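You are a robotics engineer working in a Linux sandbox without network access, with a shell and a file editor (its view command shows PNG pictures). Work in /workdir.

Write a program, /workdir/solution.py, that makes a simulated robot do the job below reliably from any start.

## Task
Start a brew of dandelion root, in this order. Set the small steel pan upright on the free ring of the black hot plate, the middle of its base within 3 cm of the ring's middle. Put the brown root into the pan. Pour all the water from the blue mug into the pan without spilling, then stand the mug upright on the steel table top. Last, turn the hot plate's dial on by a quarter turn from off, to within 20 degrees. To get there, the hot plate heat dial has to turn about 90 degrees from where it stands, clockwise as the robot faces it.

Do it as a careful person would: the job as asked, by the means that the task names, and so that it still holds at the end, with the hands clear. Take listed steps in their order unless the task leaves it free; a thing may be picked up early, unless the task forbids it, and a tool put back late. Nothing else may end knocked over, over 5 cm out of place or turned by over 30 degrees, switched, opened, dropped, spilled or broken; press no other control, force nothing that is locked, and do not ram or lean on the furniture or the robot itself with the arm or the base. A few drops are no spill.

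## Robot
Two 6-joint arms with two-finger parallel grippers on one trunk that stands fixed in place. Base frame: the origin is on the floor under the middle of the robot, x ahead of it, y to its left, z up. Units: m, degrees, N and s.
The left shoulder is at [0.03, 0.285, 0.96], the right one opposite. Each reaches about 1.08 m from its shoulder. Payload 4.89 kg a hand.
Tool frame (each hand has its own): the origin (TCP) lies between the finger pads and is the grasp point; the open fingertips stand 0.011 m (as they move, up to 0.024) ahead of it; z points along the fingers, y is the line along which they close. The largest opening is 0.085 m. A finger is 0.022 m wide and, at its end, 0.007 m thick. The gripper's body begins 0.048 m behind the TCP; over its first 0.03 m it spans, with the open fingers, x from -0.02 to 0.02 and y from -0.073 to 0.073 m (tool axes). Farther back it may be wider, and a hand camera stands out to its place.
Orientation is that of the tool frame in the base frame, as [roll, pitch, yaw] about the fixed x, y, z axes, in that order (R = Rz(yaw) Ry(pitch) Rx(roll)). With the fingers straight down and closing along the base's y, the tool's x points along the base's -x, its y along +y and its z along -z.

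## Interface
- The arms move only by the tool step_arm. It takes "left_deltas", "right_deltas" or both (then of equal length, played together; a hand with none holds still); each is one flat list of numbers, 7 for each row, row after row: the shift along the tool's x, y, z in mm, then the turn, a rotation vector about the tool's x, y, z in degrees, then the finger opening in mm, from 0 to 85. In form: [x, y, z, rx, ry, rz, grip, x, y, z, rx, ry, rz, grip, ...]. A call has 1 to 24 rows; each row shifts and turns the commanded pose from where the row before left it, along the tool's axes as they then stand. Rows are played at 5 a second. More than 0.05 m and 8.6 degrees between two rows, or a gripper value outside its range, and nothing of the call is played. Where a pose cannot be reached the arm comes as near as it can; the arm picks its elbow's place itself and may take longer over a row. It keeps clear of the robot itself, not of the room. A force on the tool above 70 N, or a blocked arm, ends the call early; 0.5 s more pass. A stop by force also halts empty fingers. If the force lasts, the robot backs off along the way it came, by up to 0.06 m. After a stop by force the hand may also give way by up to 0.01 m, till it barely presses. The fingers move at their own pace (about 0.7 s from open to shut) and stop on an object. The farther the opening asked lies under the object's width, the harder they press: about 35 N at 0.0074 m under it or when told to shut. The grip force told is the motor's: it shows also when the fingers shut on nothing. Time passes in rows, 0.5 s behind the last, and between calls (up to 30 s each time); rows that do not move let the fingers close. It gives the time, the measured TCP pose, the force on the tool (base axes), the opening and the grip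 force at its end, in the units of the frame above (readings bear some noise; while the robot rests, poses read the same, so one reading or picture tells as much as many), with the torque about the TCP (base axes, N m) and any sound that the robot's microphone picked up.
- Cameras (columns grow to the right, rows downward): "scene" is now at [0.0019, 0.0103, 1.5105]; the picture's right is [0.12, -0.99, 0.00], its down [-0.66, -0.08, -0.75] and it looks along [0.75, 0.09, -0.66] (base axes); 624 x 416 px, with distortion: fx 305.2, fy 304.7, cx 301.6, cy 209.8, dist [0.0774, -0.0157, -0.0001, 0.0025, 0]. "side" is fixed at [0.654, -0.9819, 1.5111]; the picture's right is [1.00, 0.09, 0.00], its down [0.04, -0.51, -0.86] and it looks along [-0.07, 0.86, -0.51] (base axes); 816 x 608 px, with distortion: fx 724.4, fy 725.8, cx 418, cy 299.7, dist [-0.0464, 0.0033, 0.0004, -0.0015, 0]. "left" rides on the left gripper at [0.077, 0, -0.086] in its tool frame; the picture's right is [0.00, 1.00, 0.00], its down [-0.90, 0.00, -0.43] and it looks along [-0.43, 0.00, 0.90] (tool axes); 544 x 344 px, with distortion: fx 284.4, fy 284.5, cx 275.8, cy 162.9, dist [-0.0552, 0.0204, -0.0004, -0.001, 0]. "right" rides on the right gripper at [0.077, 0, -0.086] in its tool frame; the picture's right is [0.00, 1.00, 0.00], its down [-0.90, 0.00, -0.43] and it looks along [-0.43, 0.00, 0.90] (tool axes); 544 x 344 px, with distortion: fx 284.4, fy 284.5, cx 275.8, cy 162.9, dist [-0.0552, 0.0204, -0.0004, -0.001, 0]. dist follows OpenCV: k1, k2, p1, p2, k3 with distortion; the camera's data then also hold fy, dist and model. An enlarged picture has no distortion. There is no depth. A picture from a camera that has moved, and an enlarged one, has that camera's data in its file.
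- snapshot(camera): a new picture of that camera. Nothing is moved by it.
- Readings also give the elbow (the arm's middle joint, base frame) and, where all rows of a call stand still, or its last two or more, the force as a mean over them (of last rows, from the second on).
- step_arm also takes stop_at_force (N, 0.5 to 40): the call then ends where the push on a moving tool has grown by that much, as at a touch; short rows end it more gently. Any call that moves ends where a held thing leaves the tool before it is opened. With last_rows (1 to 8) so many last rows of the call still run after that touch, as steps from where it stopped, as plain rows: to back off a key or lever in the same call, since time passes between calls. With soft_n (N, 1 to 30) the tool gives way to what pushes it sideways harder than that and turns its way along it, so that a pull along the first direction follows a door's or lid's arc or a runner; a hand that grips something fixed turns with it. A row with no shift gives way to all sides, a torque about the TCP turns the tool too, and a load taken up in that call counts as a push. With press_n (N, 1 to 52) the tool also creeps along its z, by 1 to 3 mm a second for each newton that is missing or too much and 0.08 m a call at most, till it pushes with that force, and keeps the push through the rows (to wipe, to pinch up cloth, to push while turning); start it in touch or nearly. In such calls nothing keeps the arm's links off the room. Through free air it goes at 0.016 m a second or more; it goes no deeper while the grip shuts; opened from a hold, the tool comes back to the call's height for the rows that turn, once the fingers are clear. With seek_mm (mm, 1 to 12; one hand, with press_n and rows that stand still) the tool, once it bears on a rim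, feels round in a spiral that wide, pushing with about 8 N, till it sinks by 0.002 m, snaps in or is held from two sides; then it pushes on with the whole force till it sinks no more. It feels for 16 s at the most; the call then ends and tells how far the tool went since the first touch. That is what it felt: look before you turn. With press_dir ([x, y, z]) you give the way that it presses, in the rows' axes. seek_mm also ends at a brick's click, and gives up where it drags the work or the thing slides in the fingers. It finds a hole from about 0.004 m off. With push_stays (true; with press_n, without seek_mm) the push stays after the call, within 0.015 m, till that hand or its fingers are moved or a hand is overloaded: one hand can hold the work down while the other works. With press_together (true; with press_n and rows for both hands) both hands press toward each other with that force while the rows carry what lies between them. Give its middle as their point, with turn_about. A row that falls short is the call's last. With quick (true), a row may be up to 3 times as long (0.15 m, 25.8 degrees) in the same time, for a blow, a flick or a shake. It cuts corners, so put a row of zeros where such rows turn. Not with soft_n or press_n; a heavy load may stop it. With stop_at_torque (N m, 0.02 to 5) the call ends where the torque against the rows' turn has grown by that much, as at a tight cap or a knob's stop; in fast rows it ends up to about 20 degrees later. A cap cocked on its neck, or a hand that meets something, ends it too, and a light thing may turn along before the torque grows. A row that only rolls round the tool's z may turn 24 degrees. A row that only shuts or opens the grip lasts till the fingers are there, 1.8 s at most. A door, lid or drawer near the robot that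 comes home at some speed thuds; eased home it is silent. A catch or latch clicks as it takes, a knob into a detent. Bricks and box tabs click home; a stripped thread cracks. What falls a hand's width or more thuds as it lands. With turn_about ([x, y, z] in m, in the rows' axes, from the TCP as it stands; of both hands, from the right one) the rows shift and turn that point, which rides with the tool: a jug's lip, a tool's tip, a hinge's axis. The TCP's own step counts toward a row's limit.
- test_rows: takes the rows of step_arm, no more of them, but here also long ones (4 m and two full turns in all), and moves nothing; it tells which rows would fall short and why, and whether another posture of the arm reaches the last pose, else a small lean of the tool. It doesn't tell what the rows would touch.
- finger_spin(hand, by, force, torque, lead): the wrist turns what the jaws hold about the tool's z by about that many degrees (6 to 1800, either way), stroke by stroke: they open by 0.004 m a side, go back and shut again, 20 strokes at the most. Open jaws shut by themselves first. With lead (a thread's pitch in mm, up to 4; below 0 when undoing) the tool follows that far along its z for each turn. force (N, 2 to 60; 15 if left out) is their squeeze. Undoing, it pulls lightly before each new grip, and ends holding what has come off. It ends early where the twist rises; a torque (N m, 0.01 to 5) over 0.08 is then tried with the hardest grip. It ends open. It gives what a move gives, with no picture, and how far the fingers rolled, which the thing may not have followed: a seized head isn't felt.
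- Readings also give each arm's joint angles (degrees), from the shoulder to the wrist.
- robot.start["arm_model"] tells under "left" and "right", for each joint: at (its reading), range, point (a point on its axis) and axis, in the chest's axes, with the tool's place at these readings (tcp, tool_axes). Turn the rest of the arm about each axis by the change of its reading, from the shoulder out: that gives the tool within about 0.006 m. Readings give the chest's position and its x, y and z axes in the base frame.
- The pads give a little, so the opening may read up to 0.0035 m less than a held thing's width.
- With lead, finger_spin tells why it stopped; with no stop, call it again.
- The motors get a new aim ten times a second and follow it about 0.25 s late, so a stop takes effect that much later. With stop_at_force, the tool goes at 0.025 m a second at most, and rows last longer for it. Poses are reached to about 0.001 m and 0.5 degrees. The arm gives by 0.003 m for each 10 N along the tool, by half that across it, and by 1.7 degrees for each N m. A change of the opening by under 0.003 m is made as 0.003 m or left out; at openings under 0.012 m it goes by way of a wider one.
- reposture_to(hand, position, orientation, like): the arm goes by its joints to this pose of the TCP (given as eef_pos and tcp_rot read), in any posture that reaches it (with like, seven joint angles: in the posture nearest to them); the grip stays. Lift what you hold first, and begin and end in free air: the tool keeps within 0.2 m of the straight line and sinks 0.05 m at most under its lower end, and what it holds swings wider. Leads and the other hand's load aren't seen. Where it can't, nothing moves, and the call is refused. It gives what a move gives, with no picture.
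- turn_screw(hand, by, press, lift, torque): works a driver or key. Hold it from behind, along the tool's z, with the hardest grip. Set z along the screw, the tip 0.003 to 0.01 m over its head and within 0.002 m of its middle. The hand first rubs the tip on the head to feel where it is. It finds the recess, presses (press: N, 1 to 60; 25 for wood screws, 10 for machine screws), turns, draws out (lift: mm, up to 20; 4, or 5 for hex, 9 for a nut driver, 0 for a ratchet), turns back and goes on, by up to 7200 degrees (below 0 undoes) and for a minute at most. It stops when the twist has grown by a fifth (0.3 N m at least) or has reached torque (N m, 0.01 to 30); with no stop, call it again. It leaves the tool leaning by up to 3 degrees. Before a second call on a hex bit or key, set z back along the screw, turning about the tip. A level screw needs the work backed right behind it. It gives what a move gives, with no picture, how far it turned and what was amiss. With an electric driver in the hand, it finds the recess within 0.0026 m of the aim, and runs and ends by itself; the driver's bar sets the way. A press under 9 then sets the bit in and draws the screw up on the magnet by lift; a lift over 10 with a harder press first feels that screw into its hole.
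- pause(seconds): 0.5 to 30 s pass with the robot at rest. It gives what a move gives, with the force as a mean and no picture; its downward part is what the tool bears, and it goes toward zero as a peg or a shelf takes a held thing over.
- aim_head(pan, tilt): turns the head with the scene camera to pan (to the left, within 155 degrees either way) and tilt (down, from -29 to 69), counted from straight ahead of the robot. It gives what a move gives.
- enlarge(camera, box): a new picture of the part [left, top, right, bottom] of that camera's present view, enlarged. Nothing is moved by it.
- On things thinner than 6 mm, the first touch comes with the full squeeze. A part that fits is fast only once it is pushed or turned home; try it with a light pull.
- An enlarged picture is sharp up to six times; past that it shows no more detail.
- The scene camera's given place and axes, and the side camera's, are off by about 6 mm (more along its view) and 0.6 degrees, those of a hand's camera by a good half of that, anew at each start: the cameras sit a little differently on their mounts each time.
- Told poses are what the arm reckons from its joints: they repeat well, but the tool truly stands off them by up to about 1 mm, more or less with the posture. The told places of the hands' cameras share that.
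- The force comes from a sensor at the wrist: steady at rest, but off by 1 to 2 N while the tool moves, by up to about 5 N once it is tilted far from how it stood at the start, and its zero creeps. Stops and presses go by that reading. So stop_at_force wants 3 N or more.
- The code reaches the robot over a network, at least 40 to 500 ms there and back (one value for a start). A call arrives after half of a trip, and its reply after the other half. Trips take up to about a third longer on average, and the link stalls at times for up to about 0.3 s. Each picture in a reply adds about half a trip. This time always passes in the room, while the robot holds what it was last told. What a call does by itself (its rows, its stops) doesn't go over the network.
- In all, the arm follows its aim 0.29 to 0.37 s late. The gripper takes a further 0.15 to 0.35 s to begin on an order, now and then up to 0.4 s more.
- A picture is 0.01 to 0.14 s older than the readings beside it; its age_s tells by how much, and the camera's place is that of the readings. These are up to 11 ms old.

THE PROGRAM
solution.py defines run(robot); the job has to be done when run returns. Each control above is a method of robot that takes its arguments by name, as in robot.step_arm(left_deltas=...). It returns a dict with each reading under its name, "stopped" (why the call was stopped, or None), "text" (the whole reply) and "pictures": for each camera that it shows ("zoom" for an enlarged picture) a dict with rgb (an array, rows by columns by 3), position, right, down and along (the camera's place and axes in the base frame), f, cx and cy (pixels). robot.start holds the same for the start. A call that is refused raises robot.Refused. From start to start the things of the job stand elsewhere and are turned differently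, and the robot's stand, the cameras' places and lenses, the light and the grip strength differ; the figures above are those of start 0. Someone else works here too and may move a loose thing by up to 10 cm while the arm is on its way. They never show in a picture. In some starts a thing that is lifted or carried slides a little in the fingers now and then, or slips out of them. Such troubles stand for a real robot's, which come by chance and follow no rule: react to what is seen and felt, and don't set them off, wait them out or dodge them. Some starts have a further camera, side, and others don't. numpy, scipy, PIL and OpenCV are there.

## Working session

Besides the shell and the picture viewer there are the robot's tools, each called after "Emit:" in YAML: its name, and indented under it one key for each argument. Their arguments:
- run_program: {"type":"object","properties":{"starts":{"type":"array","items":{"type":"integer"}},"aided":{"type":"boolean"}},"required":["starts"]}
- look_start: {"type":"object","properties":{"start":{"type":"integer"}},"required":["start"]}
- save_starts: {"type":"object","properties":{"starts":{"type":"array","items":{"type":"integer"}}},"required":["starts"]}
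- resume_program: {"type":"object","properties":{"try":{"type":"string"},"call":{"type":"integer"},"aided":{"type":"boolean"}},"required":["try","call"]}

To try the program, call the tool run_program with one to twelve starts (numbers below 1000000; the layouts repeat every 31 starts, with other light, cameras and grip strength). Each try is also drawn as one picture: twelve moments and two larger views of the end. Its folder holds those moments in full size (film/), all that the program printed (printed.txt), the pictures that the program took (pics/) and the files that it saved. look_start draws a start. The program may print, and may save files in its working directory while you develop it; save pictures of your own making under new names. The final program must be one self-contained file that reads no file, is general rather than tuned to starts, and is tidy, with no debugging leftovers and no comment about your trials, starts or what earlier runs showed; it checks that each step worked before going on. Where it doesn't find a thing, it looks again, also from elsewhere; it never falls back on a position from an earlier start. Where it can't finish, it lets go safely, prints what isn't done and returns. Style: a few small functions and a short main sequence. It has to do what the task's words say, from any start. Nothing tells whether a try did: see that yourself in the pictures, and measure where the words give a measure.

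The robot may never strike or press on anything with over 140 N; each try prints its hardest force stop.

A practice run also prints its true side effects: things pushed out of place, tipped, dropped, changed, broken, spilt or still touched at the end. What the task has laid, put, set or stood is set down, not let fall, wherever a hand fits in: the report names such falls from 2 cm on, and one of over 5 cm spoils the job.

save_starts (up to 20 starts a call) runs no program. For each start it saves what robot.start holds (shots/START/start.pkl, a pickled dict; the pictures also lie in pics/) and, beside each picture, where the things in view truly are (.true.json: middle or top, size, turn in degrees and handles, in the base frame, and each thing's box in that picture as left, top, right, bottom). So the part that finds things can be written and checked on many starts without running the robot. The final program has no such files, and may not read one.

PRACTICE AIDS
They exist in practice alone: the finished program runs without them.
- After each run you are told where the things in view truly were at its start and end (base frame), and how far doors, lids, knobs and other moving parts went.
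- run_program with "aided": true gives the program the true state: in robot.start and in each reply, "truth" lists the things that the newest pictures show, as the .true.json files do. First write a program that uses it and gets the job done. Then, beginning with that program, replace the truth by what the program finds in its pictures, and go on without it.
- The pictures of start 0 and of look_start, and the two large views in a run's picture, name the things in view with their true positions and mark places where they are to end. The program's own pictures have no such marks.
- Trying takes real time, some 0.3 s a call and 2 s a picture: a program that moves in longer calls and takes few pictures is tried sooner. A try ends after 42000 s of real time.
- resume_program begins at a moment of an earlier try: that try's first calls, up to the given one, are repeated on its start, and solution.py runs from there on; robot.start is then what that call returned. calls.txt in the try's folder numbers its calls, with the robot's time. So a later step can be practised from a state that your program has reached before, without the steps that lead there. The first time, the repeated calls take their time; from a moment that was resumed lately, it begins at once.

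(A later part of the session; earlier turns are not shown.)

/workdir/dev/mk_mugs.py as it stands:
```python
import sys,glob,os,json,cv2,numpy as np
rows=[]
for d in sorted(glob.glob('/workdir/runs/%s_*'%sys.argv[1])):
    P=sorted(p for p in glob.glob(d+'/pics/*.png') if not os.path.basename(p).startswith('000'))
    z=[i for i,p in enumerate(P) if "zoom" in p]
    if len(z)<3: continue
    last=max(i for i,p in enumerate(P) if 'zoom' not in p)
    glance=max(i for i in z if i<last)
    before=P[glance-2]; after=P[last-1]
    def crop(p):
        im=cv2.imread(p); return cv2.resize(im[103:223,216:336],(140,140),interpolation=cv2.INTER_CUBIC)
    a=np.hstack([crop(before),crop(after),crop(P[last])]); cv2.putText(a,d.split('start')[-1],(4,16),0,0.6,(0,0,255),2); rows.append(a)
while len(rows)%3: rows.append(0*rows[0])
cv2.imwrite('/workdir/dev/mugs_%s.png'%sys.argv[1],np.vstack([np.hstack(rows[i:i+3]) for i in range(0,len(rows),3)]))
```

Emit:
run_program:
  starts: [9,263,264,265,266,267,268,269,270,271,272,274]

```text
start 9: the program ran to its end; ended at 243 s after 103 calls; force stops 0; side effects: none; picture: runs/157_start9/film.png
truly, at the start (base frame, m): milk pan middle [0.9, 0.061, 0.949], turned 180.0 degrees; hot plate top [0.865, -0.2, 0.965], turned -90.0 degrees; dandelion root middle [0.594, -0.137, 0.908], turned -90.0 degrees; enamel mug middle [0.65, 0.165, 0.94], turned 90.0 degrees; cooking table top top [0.874, 0.15, 0.9], turned -90.0 degrees; hot plate heat dial middle [0.669, -0.28, 0.937], turned to 210.0 degrees (shut 210.0, open 0.0); mini oven temperature dial middle [0.733, 0.268, 1.092], turned to -0.0 degrees (shut 0.0, open 270.0)
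truly, at the end (base frame, m): milk pan middle [0.828, -0.264, 1.014], turned -121.0 degrees; hot plate top [0.865, -0.2, 0.965], turned -90.0 degrees; dandelion root middle [0.881, -0.193, 1.009], turned -67.0 degrees; pan top [0.869, -0.201, 0.97], turned -121.0 degrees; enamel mug middle [0.704, 0.088, 0.94], turned 39.0 degrees; cooking table top top [0.874, 0.15, 0.9], turned -90.0 degrees; hot plate heat dial middle [0.669, -0.28, 0.937], turned to 120.3 degrees (shut 210.0, open 0.0)
truly, parts that move: hot plate heat dial turns from 210 (shut) to 0 (open) degrees: 210 at the start, 120.3 to 210 on the way, 120.3 at the end; mini oven temperature dial turns from 0 (shut) to 270 (open) degrees: -0 at the start, -0 to -0 on the way, -0 at the end; mini oven timer dial turns from 0 (shut) to 270 (open) degrees: -0 at the start, -0 to -0 on the way, -0 at the end; kettle lid turns from 0 (shut) to 82 (open) degrees: -0 at the start, -0 to -0 on the way, -0 at the end; mini oven door turns from 0 (shut) to 88 (open) degrees: -0 at the start, -0 to -0 on the way, -0 at the end; kettle switch turns from 0 (shut) to 14 (open) degrees: 0 at the start, 0 to 0 on the way, 0 at the end
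The brew is started.

start 263: the program ran to its end; ended at 282 s after 105 calls; force stops 0; side effects: none; picture: runs/157_start263/film.png
truly, at the start (base frame, m): milk pan middle [0.819, 0.11, 0.949], turned 180.0 degrees; hot plate top [0.815, -0.15, 0.965], turned -90.0 degrees; dandelion root middle [0.576, 0.185, 0.908], turned 131.0 degrees; enamel mug middle [0.598, 0.328, 0.94], turned 42.0 degrees; cooking table top top [0.824, 0.2, 0.9], turned -90.0 degrees; hot plate heat dial middle [0.619, -0.23, 0.937], turned to 210.0 degrees (shut 210.0, open 0.0); mini oven temperature dial middle [0.683, 0.318, 1.092], turned to -0.0 degrees (shut 0.0, open 270.0); mini oven timer dial middle [0.683, 0.318, 0.994], turned to -0.0 degrees (shut 0.0, open 270.0)
truly, at the end (base frame, m): milk pan middle [0.777, -0.207, 1.014], turned -122.0 degrees; hot plate top [0.815, -0.149, 0.965], turned -90.0 degrees; dandelion root middle [0.834, -0.128, 1.005], turned -39.0 degrees; pan top [0.82, -0.146, 0.97], turned -122.0 degrees; enamel mug middle [0.664, 0.143, 0.94], turned 42.0 degrees; cooking table top top [0.824, 0.2, 0.9], turned -90.0 degrees; hot plate heat dial middle [0.618, -0.228, 0.937], turned to 120.5 degrees (shut 210.0, open 0.0)
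truly, parts that move: hot plate heat dial turns from 210 (shut) to 0 (open) degrees: 210 at the start, 120.5 to 210 on the way, 120.5 at the end; mini oven temperature dial turns from 0 (shut) to 270 (open) degrees: -0 at the start, -0 to -0 on the way, -0 at the end; mini oven timer dial turns from 0 (shut) to 270 (open) degrees: -0 at the start, -0 to -0 on the way, -0 at the end; mini oven door turns from 0 (shut) to 88 (open) degrees: -0 at the start, -0 to -0 on the way, -0 at the end; kettle lid turns from 0 (shut) to 82 (open) degrees: -0 at the start, -0 to -0 on the way, -0 at the end
The brew is started.

start 264: the program ran to its end; ended at 225 s after 108 calls; force stops 0; side effects: none; picture: runs/157_start264/film.png
truly, at the start (base frame, m): milk pan middle [0.863, 0.029, 0.949], turned 180.0 degrees; hot plate top [0.865, -0.2, 0.965], turned -90.0 degrees; dandelion root middle [0.627, -0.138, 0.908], turned 66.0 degrees; enamel mug middle [0.663, 0.297, 0.94], turned -84.0 degrees; cooking table top top [0.874, 0.15, 0.9], turned -90.0 degrees; hot plate heat dial middle [0.669, -0.28, 0.937], turned to 210.0 degrees (shut 210.0, open 0.0); mini oven temperature dial middle [0.733, 0.268, 1.092], turned to -0.0 degrees (shut 0.0, open 270.0)
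truly, at the end (base frame, m): milk pan middle [0.875, -0.13, 1.014], turned 85.0 degrees; hot plate top [0.865, -0.2, 0.965], turned -90.0 degrees; dandelion root middle [0.882, -0.202, 1.003], turned 88.0 degrees; pan top [0.865, -0.204, 0.97], turned 85.0 degrees; enamel mug middle [0.689, 0.071, 0.94], turned -154.0 degrees; cooking table top top [0.874, 0.15, 0.9], turned -90.0 degrees; hot plate heat dial middle [0.668, -0.279, 0.937], turned to 120.1 degrees (shut 210.0, open 0.0)
truly, parts that move: hot plate heat dial turns from 210 (shut) to 0 (open) degrees: 210 at the start, 120.1 to 210 on the way, 120.1 at the end; mini oven temperature dial turns from 0 (shut) to 270 (open) degrees: -0 at the start, -0 to -0 on the way, -0 at the end; mini oven timer dial turns from 0 (shut) to 270 (open) degrees: -0 at the start, -0 to -0 on the way, -0 at the end; mini oven door turns from 0 (shut) to 88 (open) degrees: -0 at the start, -0 to -0 on the way, -0 at the end; kettle switch turns from 0 (shut) to 14 (open) degrees: 0 at the start, 0 to 0 on the way, 0 at the end
I can't see the pan where it was. I'll try again.
The brew is started.

start 265: the program ran to its end; ended at 235 s after 103 calls; force stops 0; side effects: none; picture: runs/157_start265/film.png
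truly, at the start (base frame, m): milk pan middle [0.907, 0.086, 0.949], turned 180.0 degrees; hot plate top [0.865, -0.2, 0.965], turned -90.0 degrees; dandelion root middle [0.599, -0.06, 0.908], turned -85.0 degrees; enamel mug middle [0.648, 0.373, 0.94], turned 8.0 degrees; cooking table top top [0.874, 0.15, 0.9], turned -90.0 degrees; hot plate heat dial middle [0.669, -0.28, 0.937], turned to 210.0 degrees (shut 210.0, open 0.0)
truly, at the end (base frame, m): milk pan middle [0.879, -0.128, 1.014], turned 85.0 degrees; hot plate top [0.866, -0.2, 0.965], turned -90.0 degrees; dandelion root middle [0.887, -0.189, 1.004], turned -52.0 degrees; pan top [0.868, -0.202, 0.97], turned 85.0 degrees; enamel mug middle [0.718, 0.081, 0.94], turned -10.0 degrees; cooking table top top [0.874, 0.15, 0.9], turned -90.0 degrees; hot plate heat dial middle [0.669, -0.279, 0.937], turned to 119.4 degrees (shut 210.0, open 0.0)
truly, parts that move: hot plate heat dial turns from 210 (shut) to 0 (open) degrees: 210 at the start, 119.4 to 210 on the way, 119.4 at the end; mini oven temperature dial turns from 0 (shut) to 270 (open) degrees: -0 at the start, -0 to -0 on the way, -0 at the end; mini oven timer dial turns from 0 (shut) to 270 (open) degrees: -0 at the start, -0 to -0 on the way, -0 at the end; mini oven door turns from 0 (shut) to 88 (open) degrees: -0 at the start, -0 to -0 on the way, -0 at the end; kettle lid turns from 0 (shut) to 82 (open) degrees: -0 at the start, -0 to -0 on the way, -0 at the end; kettle switch turns from 0 (shut) to 14 (open) degrees: 0 at the start, 0 to 0 on the way, 0 at the end
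The brew is started.

start 266: the program ran to its end; ended at 260 s after 118 calls; force stops 0; side effects: none; picture: runs/157_start266/film.png
truly, at the start (base frame, m): milk pan middle [0.765, 0.19, 0.949], turned 180.0 degrees; hot plate top [0.815, -0.15, 0.965], turned -90.0 degrees; dandelion root middle [0.564, -0.027, 0.908], turned -95.0 degrees; enamel mug middle [0.589, 0.38, 0.94], turned -127.0 degrees; hot plate heat dial middle [0.619, -0.23, 0.937], turned to 210.0 degrees (shut 210.0, open 0.0); mini oven temperature dial middle [0.683, 0.318, 1.092], turned to -0.0 degrees (shut 0.0, open 270.0)
truly, at the end (base frame, m): milk pan middle [0.78, -0.212, 1.014], turned -116.0 degrees; hot plate top [0.815, -0.15, 0.965], turned -90.0 degrees; dandelion root middle [0.84, -0.136, 1.006], turned 100.0 degrees; pan top [0.816, -0.146, 0.97], turned -116.0 degrees; enamel mug middle [0.628, 0.128, 0.94], turned -173.0 degrees; cooking table top top [0.824, 0.2, 0.9], turned -90.0 degrees; hot plate heat dial middle [0.618, -0.229, 0.937], turned to 120.3 degrees (shut 210.0, open 0.0)
truly, parts that move: hot plate heat dial turns from 210 (shut) to 0 (open) degrees: 210 at the start, 120.3 to 210 on the way, 120.3 at the end; mini oven temperature dial turns from 0 (shut) to 270 (open) degrees: -0 at the start, -0 to -0 on the way, -0 at the end; mini oven timer dial turns from 0 (shut) to 270 (open) degrees: -0 at the start, -0 to -0 on the way, -0 at the end; mini oven door turns from 0 (shut) to 88 (open) degrees: -0 at the start, -0 to -0 on the way, -0 at the end
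the pan stands off the ring. I'll try again.
The brew is started.

start 267: the program ran to its end; ended at 222 s after 102 calls; force stops 0; side effects: none; picture: runs/157_start267/film.png
truly, at the start (base frame, m): milk pan middle [0.865, 0.033, 0.949], turned 180.0 degrees; hot plate top [0.815, -0.25, 0.965], turned -90.0 degrees; dandelion root middle [0.638, -0.015, 0.908], turned -34.0 degrees; enamel mug middle [0.603, 0.277, 0.94], turned -108.0 degrees; cooking table top top [0.824, 0.1, 0.9], turned -90.0 degrees; hot plate heat dial middle [0.619, -0.33, 0.937], turned to 210.0 degrees (shut 210.0, open 0.0); mini oven temperature dial middle [0.683, 0.219, 1.092], turned to -0.0 degrees (shut 0.0, open 270.0); mini oven timer dial middle [0.683, 0.219, 0.994], turned to -0.0 degrees (shut 0.0, open 270.0); mini oven door middle [0.697, 0.439, 1.043], turned to -0.0 degrees (shut 0.0, open 88.0)
truly, at the end (base frame, m): milk pan middle [0.775, -0.308, 1.014], turned -124.0 degrees; hot plate top [0.815, -0.25, 0.965], turned -90.0 degrees; dandelion root middle [0.845, -0.246, 1.005], turned 79.0 degrees; pan top [0.819, -0.248, 0.97], turned -124.0 degrees; enamel mug middle [0.633, 0.025, 0.94], turned -168.0 degrees; cooking table top top [0.824, 0.1, 0.9], turned -90.0 degrees; hot plate heat dial middle [0.618, -0.33, 0.937], turned to 120.6 degrees (shut 210.0, open 0.0)
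truly, parts that move: hot plate heat dial turns from 210 (shut) to 0 (open) degrees: 210 at the start, 120.6 to 210 on the way, 120.6 at the end; mini oven temperature dial turns from 0 (shut) to 270 (open) degrees: -0 at the start, -0 to -0 on the way, -0 at the end; mini oven timer dial turns from 0 (shut) to 270 (open) degrees: -0 at the start, -0 to -0 on the way, -0 at the end; mini oven door turns from 0 (shut) to 88 (open) degrees: -0 at the start, -0 to -0 on the way, -0 at the end
The brew is started.

start 268: the program ran to its end; ended at 252 s after 108 calls; force stops 0; side effects: none; picture: runs/157_start268/film.png
truly, at the start (base frame, m): milk pan middle [0.844, 0.06, 0.949], turned 180.0 degrees; hot plate top [0.815, -0.2, 0.965], turned -90.0 degrees; dandelion root middle [0.564, 0.161, 0.908], turned -57.0 degrees; enamel mug middle [0.61, 0.341, 0.94], turned -173.0 degrees; cooking table top top [0.824, 0.15, 0.9], turned -90.0 degrees; hot plate heat dial middle [0.619, -0.28, 0.937], turned to 210.0 degrees (shut 210.0, open 0.0); mini oven temperature dial middle [0.683, 0.268, 1.092], turned to -0.0 degrees (shut 0.0, open 270.0)
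truly, at the end (base frame, m): milk pan middle [0.817, -0.135, 1.014], turned 88.0 degrees; hot plate top [0.815, -0.2, 0.965], turned -90.0 degrees; dandelion root middle [0.835, -0.202, 1.005], turned -68.0 degrees; pan top [0.812, -0.21, 0.97], turned 88.0 degrees; enamel mug middle [0.636, 0.072, 0.94], turned -130.0 degrees; cooking table top top [0.824, 0.15, 0.9], turned -90.0 degrees; hot plate heat dial middle [0.619, -0.28, 0.937], turned to 120.3 degrees (shut 210.0, open 0.0)
truly, parts that move: hot plate heat dial turns from 210 (shut) to 0 (open) degrees: 210 at the start, 120.3 to 210 on the way, 120.3 at the end; mini oven temperature dial turns from 0 (shut) to 270 (open) degrees: -0 at the start, -0 to -0 on the way, -0 at the end; mini oven timer dial turns from 0 (shut) to 270 (open) degrees: -0 at the start, -0 to -0 on the way, -0 at the end; mini oven door turns from 0 (shut) to 88 (open) degrees: -0 at the start, -0 to -0 on the way, -0 at the end; kettle lid turns from 0 (shut) to 82 (open) degrees: -0 at the start, -0 to -0 on the way, -0 at the end
The brew is started.

start 269: the program ran to its end; ended at 282 s after 131 calls; force stops 0; side effects: none; picture: runs/157_start269/film.png
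truly, at the start (base frame, m): milk pan middle [0.855, 0.118, 0.949], turned 180.0 degrees; hot plate top [0.815, -0.2, 0.965], turned -90.0 degrees; dandelion root middle [0.58, -0.127, 0.908], turned -100.0 degrees; enamel mug middle [0.622, 0.327, 0.94], turned -109.0 degrees; cooking table top top [0.824, 0.15, 0.9], turned -90.0 degrees; hot plate heat dial middle [0.619, -0.28, 0.937], turned to 210.0 degrees (shut 210.0, open 0.0); mini oven temperature dial middle [0.683, 0.268, 1.092], turned to -0.0 degrees (shut 0.0, open 270.0); mini oven timer dial middle [0.683, 0.268, 0.994], turned to -0.0 degrees (shut 0.0, open 270.0); mini oven door middle [0.697, 0.489, 1.043], turned to -0.0 degrees (shut 0.0, open 88.0)
truly, at the end (base frame, m): milk pan middle [0.779, -0.252, 1.014], turned -126.0 degrees; hot plate top [0.815, -0.2, 0.965], turned -90.0 degrees; dandelion root middle [0.843, -0.192, 1.004], turned 82.0 degrees; pan top [0.826, -0.193, 0.97], turned -126.0 degrees; enamel mug middle [0.635, 0.08, 0.94], turned -174.0 degrees; cooking table top top [0.824, 0.15, 0.9], turned -90.0 degrees; hot plate heat dial middle [0.618, -0.279, 0.937], turned to 120.3 degrees (shut 210.0, open 0.0)
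truly, parts that move: hot plate heat dial turns from 210 (shut) to 0 (open) degrees: 210 at the start, 120.3 to 210 on the way, 120.3 at the end; mini oven temperature dial turns from 0 (shut) to 270 (open) degrees: -0 at the start, -0 to -0 on the way, -0 at the end; mini oven timer dial turns from 0 (shut) to 270 (open) degrees: -0 at the start, -0 to -0 on the way, -0 at the end; mini oven door turns from 0 (shut) to 88 (open) degrees: -0 at the start, -0 to -0 on the way, -0 at the end
I can't see the pan where it was. I'll try again.
the mug has slid too far in the fingers. I'll try again.
The brew is started.

start 270: the program ran to its end; ended at 230 s after 103 calls; force stops 0; side effects: none; picture: runs/157_start270/film.png
truly, at the start (base frame, m): milk pan middle [0.823, 0.135, 0.949], turned 180.0 degrees; hot plate top [0.815, -0.15, 0.965], turned -90.0 degrees; dandelion root middle [0.568, 0.148, 0.908], turned -54.0 degrees; enamel mug middle [0.579, 0.288, 0.94], turned 167.0 degrees; cooking table top top [0.824, 0.2, 0.9], turned -90.0 degrees; hot plate heat dial middle [0.619, -0.23, 0.937], turned to 210.0 degrees (shut 210.0, open 0.0); mini oven temperature dial middle [0.683, 0.318, 1.092], turned to -0.0 degrees (shut 0.0, open 270.0)
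truly, at the end (base frame, m): milk pan middle [0.816, -0.085, 1.014], turned 92.0 degrees; hot plate top [0.815, -0.15, 0.965], turned -90.0 degrees; dandelion root middle [0.831, -0.15, 1.004], turned -59.0 degrees; pan top [0.815, -0.16, 0.97], turned 92.0 degrees; enamel mug middle [0.635, 0.138, 0.94], turned 151.0 degrees; cooking table top top [0.824, 0.2, 0.9], turned -90.0 degrees; hot plate heat dial middle [0.619, -0.231, 0.937], turned to 120.6 degrees (shut 210.0, open 0.0)
truly, parts that move: hot plate heat dial turns from 210 (shut) to 0 (open) degrees: 210 at the start, 120.6 to 210 on the way, 120.6 at the end; mini oven temperature dial turns from 0 (shut) to 270 (open) degrees: -0 at the start, -0 to -0 on the way, -0 at the end; mini oven timer dial turns from 0 (shut) to 270 (open) degrees: -0 at the start, -0 to -0 on the way, -0 at the end; mini oven door turns from 0 (shut) to 88 (open) degrees: -0 at the start, -0 to -0 on the way, -0 at the end; kettle lid turns from 0 (shut) to 82 (open) degrees: -0 at the start, -0 to -0 on the way, -0 at the end; kettle switch turns from 0 (shut) to 14 (open) degrees: 0 at the start, 0 to 0 on the way, 0 at the end
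The brew is started.

start 271: the program ran to its end; ended at 219 s after 102 calls; force stops 0; side effects: none; picture: runs/157_start271/film.png
truly, at the start (base frame, m): milk pan middle [0.857, 0.011, 0.949], turned 180.0 degrees; hot plate top [0.865, -0.25, 0.965], turned -90.0 degrees; dandelion root middle [0.617, -0.019, 0.908], turned 129.0 degrees; enamel mug middle [0.65, 0.115, 0.94], turned 90.0 degrees; cooking table top top [0.874, 0.1, 0.9], turned -90.0 degrees; hot plate heat dial middle [0.669, -0.33, 0.937], turned to 210.0 degrees (shut 210.0, open 0.0); mini oven temperature dial middle [0.733, 0.219, 1.092], turned to -0.0 degrees (shut 0.0, open 270.0); mini oven timer dial middle [0.733, 0.219, 0.994], turned to -0.0 degrees (shut 0.0, open 270.0); mini oven door middle [0.747, 0.439, 1.043], turned to -0.0 degrees (shut 0.0, open 88.0)
truly, at the end (base frame, m): milk pan middle [0.819, -0.306, 1.014], turned -123.0 degrees; hot plate top [0.865, -0.25, 0.965], turned -90.0 degrees; dandelion root middle [0.876, -0.235, 1.003], turned -52.0 degrees; pan top [0.863, -0.245, 0.97], turned -123.0 degrees; enamel mug middle [0.711, 0.04, 0.94], turned 11.0 degrees; cooking table top top [0.874, 0.1, 0.9], turned -90.0 degrees; hot plate heat dial middle [0.668, -0.329, 0.937], turned to 119.7 degrees (shut 210.0, open 0.0)
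truly, parts that move: hot plate heat dial turns from 210 (shut) to 0 (open) degrees: 210 at the start, 119.7 to 210 on the way, 119.7 at the end; mini oven temperature dial turns from 0 (shut) to 270 (open) degrees: -0 at the start, -0 to -0 on the way, -0 at the end; mini oven timer dial turns from 0 (shut) to 270 (open) degrees: -0 at the start, -0 to -0 on the way, -0 at the end; mini oven door turns from 0 (shut) to 88 (open) degrees: -0 at the start, -0 to -0 on the way, -0 at the end; kettle lid turns from 0 (shut) to 82 (open) degrees: -0 at the start, -0 to -0 on the way, -0 at the end; kettle switch turns from 0 (shut) to 14 (open) degrees: 0 at the start, 0 to 0 on the way, 0 at the end
The brew is started.

start 272: the program ran to its end; ended at 236 s after 107 calls; force stops 0; side effects: none; picture: runs/157_start272/film.png
truly, at the start (base frame, m): milk pan middle [0.805, -0.015, 0.949], turned 180.0 degrees; hot plate top [0.815, -0.25, 0.965], turned -90.0 degrees; dandelion root middle [0.565, -0.042, 0.908], turned 105.0 degrees; enamel mug middle [0.624, 0.184, 0.94], turned 2.0 degrees; cooking table top top [0.824, 0.1, 0.9], turned -90.0 degrees; hot plate heat dial middle [0.619, -0.33, 0.937], turned to 210.0 degrees (shut 210.0, open 0.0); mini oven temperature dial middle [0.683, 0.219, 1.092], turned to -0.0 degrees (shut 0.0, open 270.0); mini oven timer dial middle [0.683, 0.219, 0.994], turned to -0.0 degrees (shut 0.0, open 270.0)
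truly, at the end (base frame, m): milk pan middle [0.773, -0.309, 1.014], turned -124.0 degrees; hot plate top [0.815, -0.249, 0.965], turned -90.0 degrees; dandelion root middle [0.832, -0.249, 1.004], turned 72.0 degrees; pan top [0.817, -0.248, 0.97], turned -124.0 degrees; enamel mug middle [0.668, 0.025, 0.94], turned -7.0 degrees; cooking table top top [0.824, 0.1, 0.9], turned -90.0 degrees; hot plate heat dial middle [0.618, -0.328, 0.937], turned to 120.3 degrees (shut 210.0, open 0.0)
truly, parts that move: hot plate heat dial turns from 210 (shut) to 0 (open) degrees: 210 at the start, 120.3 to 210 on the way, 120.3 at the end; mini oven temperature dial turns from 0 (shut) to 270 (open) degrees: -0 at the start, -0 to -0 on the way, -0 at the end; mini oven timer dial turns from 0 (shut) to 270 (open) degrees: -0 at the start, -0 to -0 on the way, -0 at the end; mini oven door turns from 0 (shut) to 88 (open) degrees: -0 at the start, -0 to -0 on the way, -0 at the end; kettle switch turns from 0 (shut) to 14 (open) degrees: 0 at the start, 0 to 0 on the way, 0 at the end
I can't see the pan where it was. I'll try again.
The brew is started.

start 274: the program ran to its end; ended at 286 s after 117 calls; force stops 0; side effects: none; picture: runs/157_start274/film.png
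truly, at the start (base frame, m): milk pan middle [0.868, 0.039, 0.949], turned 180.0 degrees; hot plate top [0.815, -0.2, 0.965], turned -90.0 degrees; dandelion root middle [0.582, -0.184, 0.908], turned -74.0 degrees; enamel mug middle [0.642, 0.174, 0.94], turned 109.0 degrees; cooking table top top [0.824, 0.15, 0.9], turned -90.0 degrees; hot plate heat dial middle [0.619, -0.28, 0.937], turned to 210.0 degrees (shut 210.0, open 0.0); mini oven temperature dial middle [0.683, 0.268, 1.092], turned to -0.0 degrees (shut 0.0, open 270.0); mini oven timer dial middle [0.683, 0.268, 0.994], turned to -0.0 degrees (shut 0.0, open 270.0); hot plate middle [0.795, -0.2, 0.932], turned -90.0 degrees
truly, at the end (base frame, m): milk pan middle [0.769, -0.256, 1.014], turned -119.0 degrees; hot plate top [0.815, -0.199, 0.965], turned -90.0 degrees; dandelion root middle [0.819, -0.182, 1.003], turned -43.0 degrees; pan top [0.809, -0.193, 0.97], turned -119.0 degrees; enamel mug middle [0.661, 0.095, 0.94], turned 35.0 degrees; cooking table top top [0.824, 0.15, 0.9], turned -90.0 degrees; hot plate heat dial middle [0.617, -0.277, 0.937], turned to 120.1 degrees (shut 210.0, open 0.0)
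truly, parts that move: hot plate heat dial turns from 210 (shut) to 0 (open) degrees: 210 at the start, 120.1 to 210 on the way, 120.1 at the end; mini oven temperature dial turns from 0 (shut) to 270 (open) degrees: -0 at the start, -0 to -0 on the way, -0 at the end; mini oven timer dial turns from 0 (shut) to 270 (open) degrees: -0 at the start, -0 to -0 on the way, -0 at the end; mini oven door turns from 0 (shut) to 88 (open) degrees: -0 at the start, -0 to -0 on the way, -0 at the end; kettle lid turns from 0 (shut) to 82 (open) degrees: -0 at the start, -0 to -0 on the way, -0 at the end; kettle switch turns from 0 (shut) to 14 (open) degrees: 0 at the start, 0 to 0 on the way, 0 at the end
The brew is started.
```

```bash
cd /workdir; python dev/mk_mugs.py 157
```

```text
(no output)
```

View /workdir/dev/mugs_157.png

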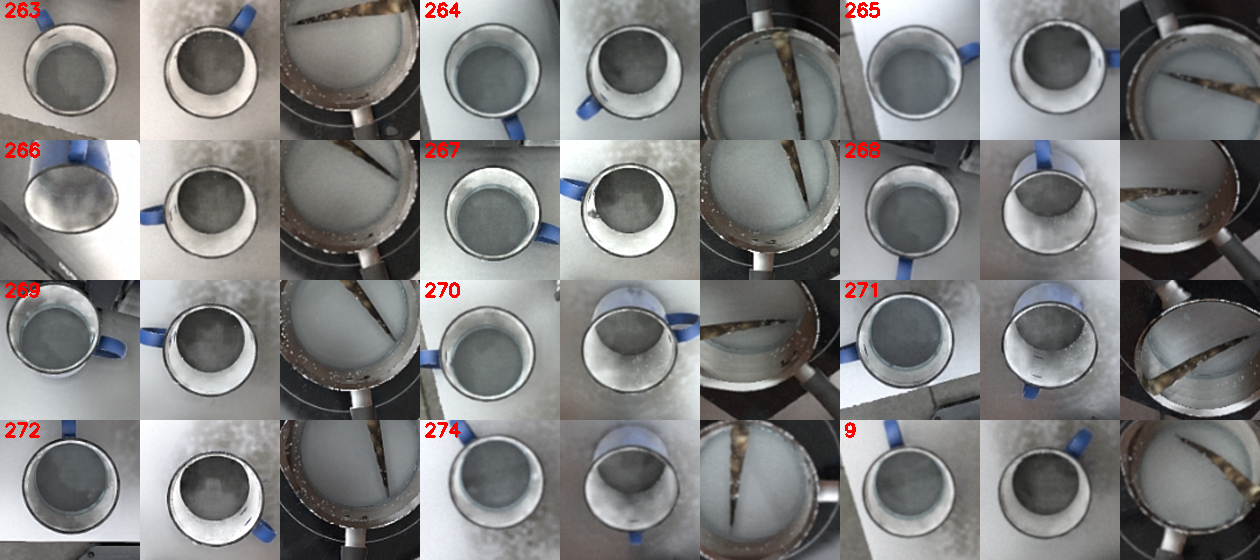

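```bash
cd /workdir && cmp solution.py dev/final_157.py && echo same && wc -l solution.py && ls | head -30 && ls -d */ | tail -5
```

```text
same
1310 solution.py
__pycache__
dev
pics
runs
shots
solution.py
start0
dev/
pics/
runs/
shots/
start0/
```

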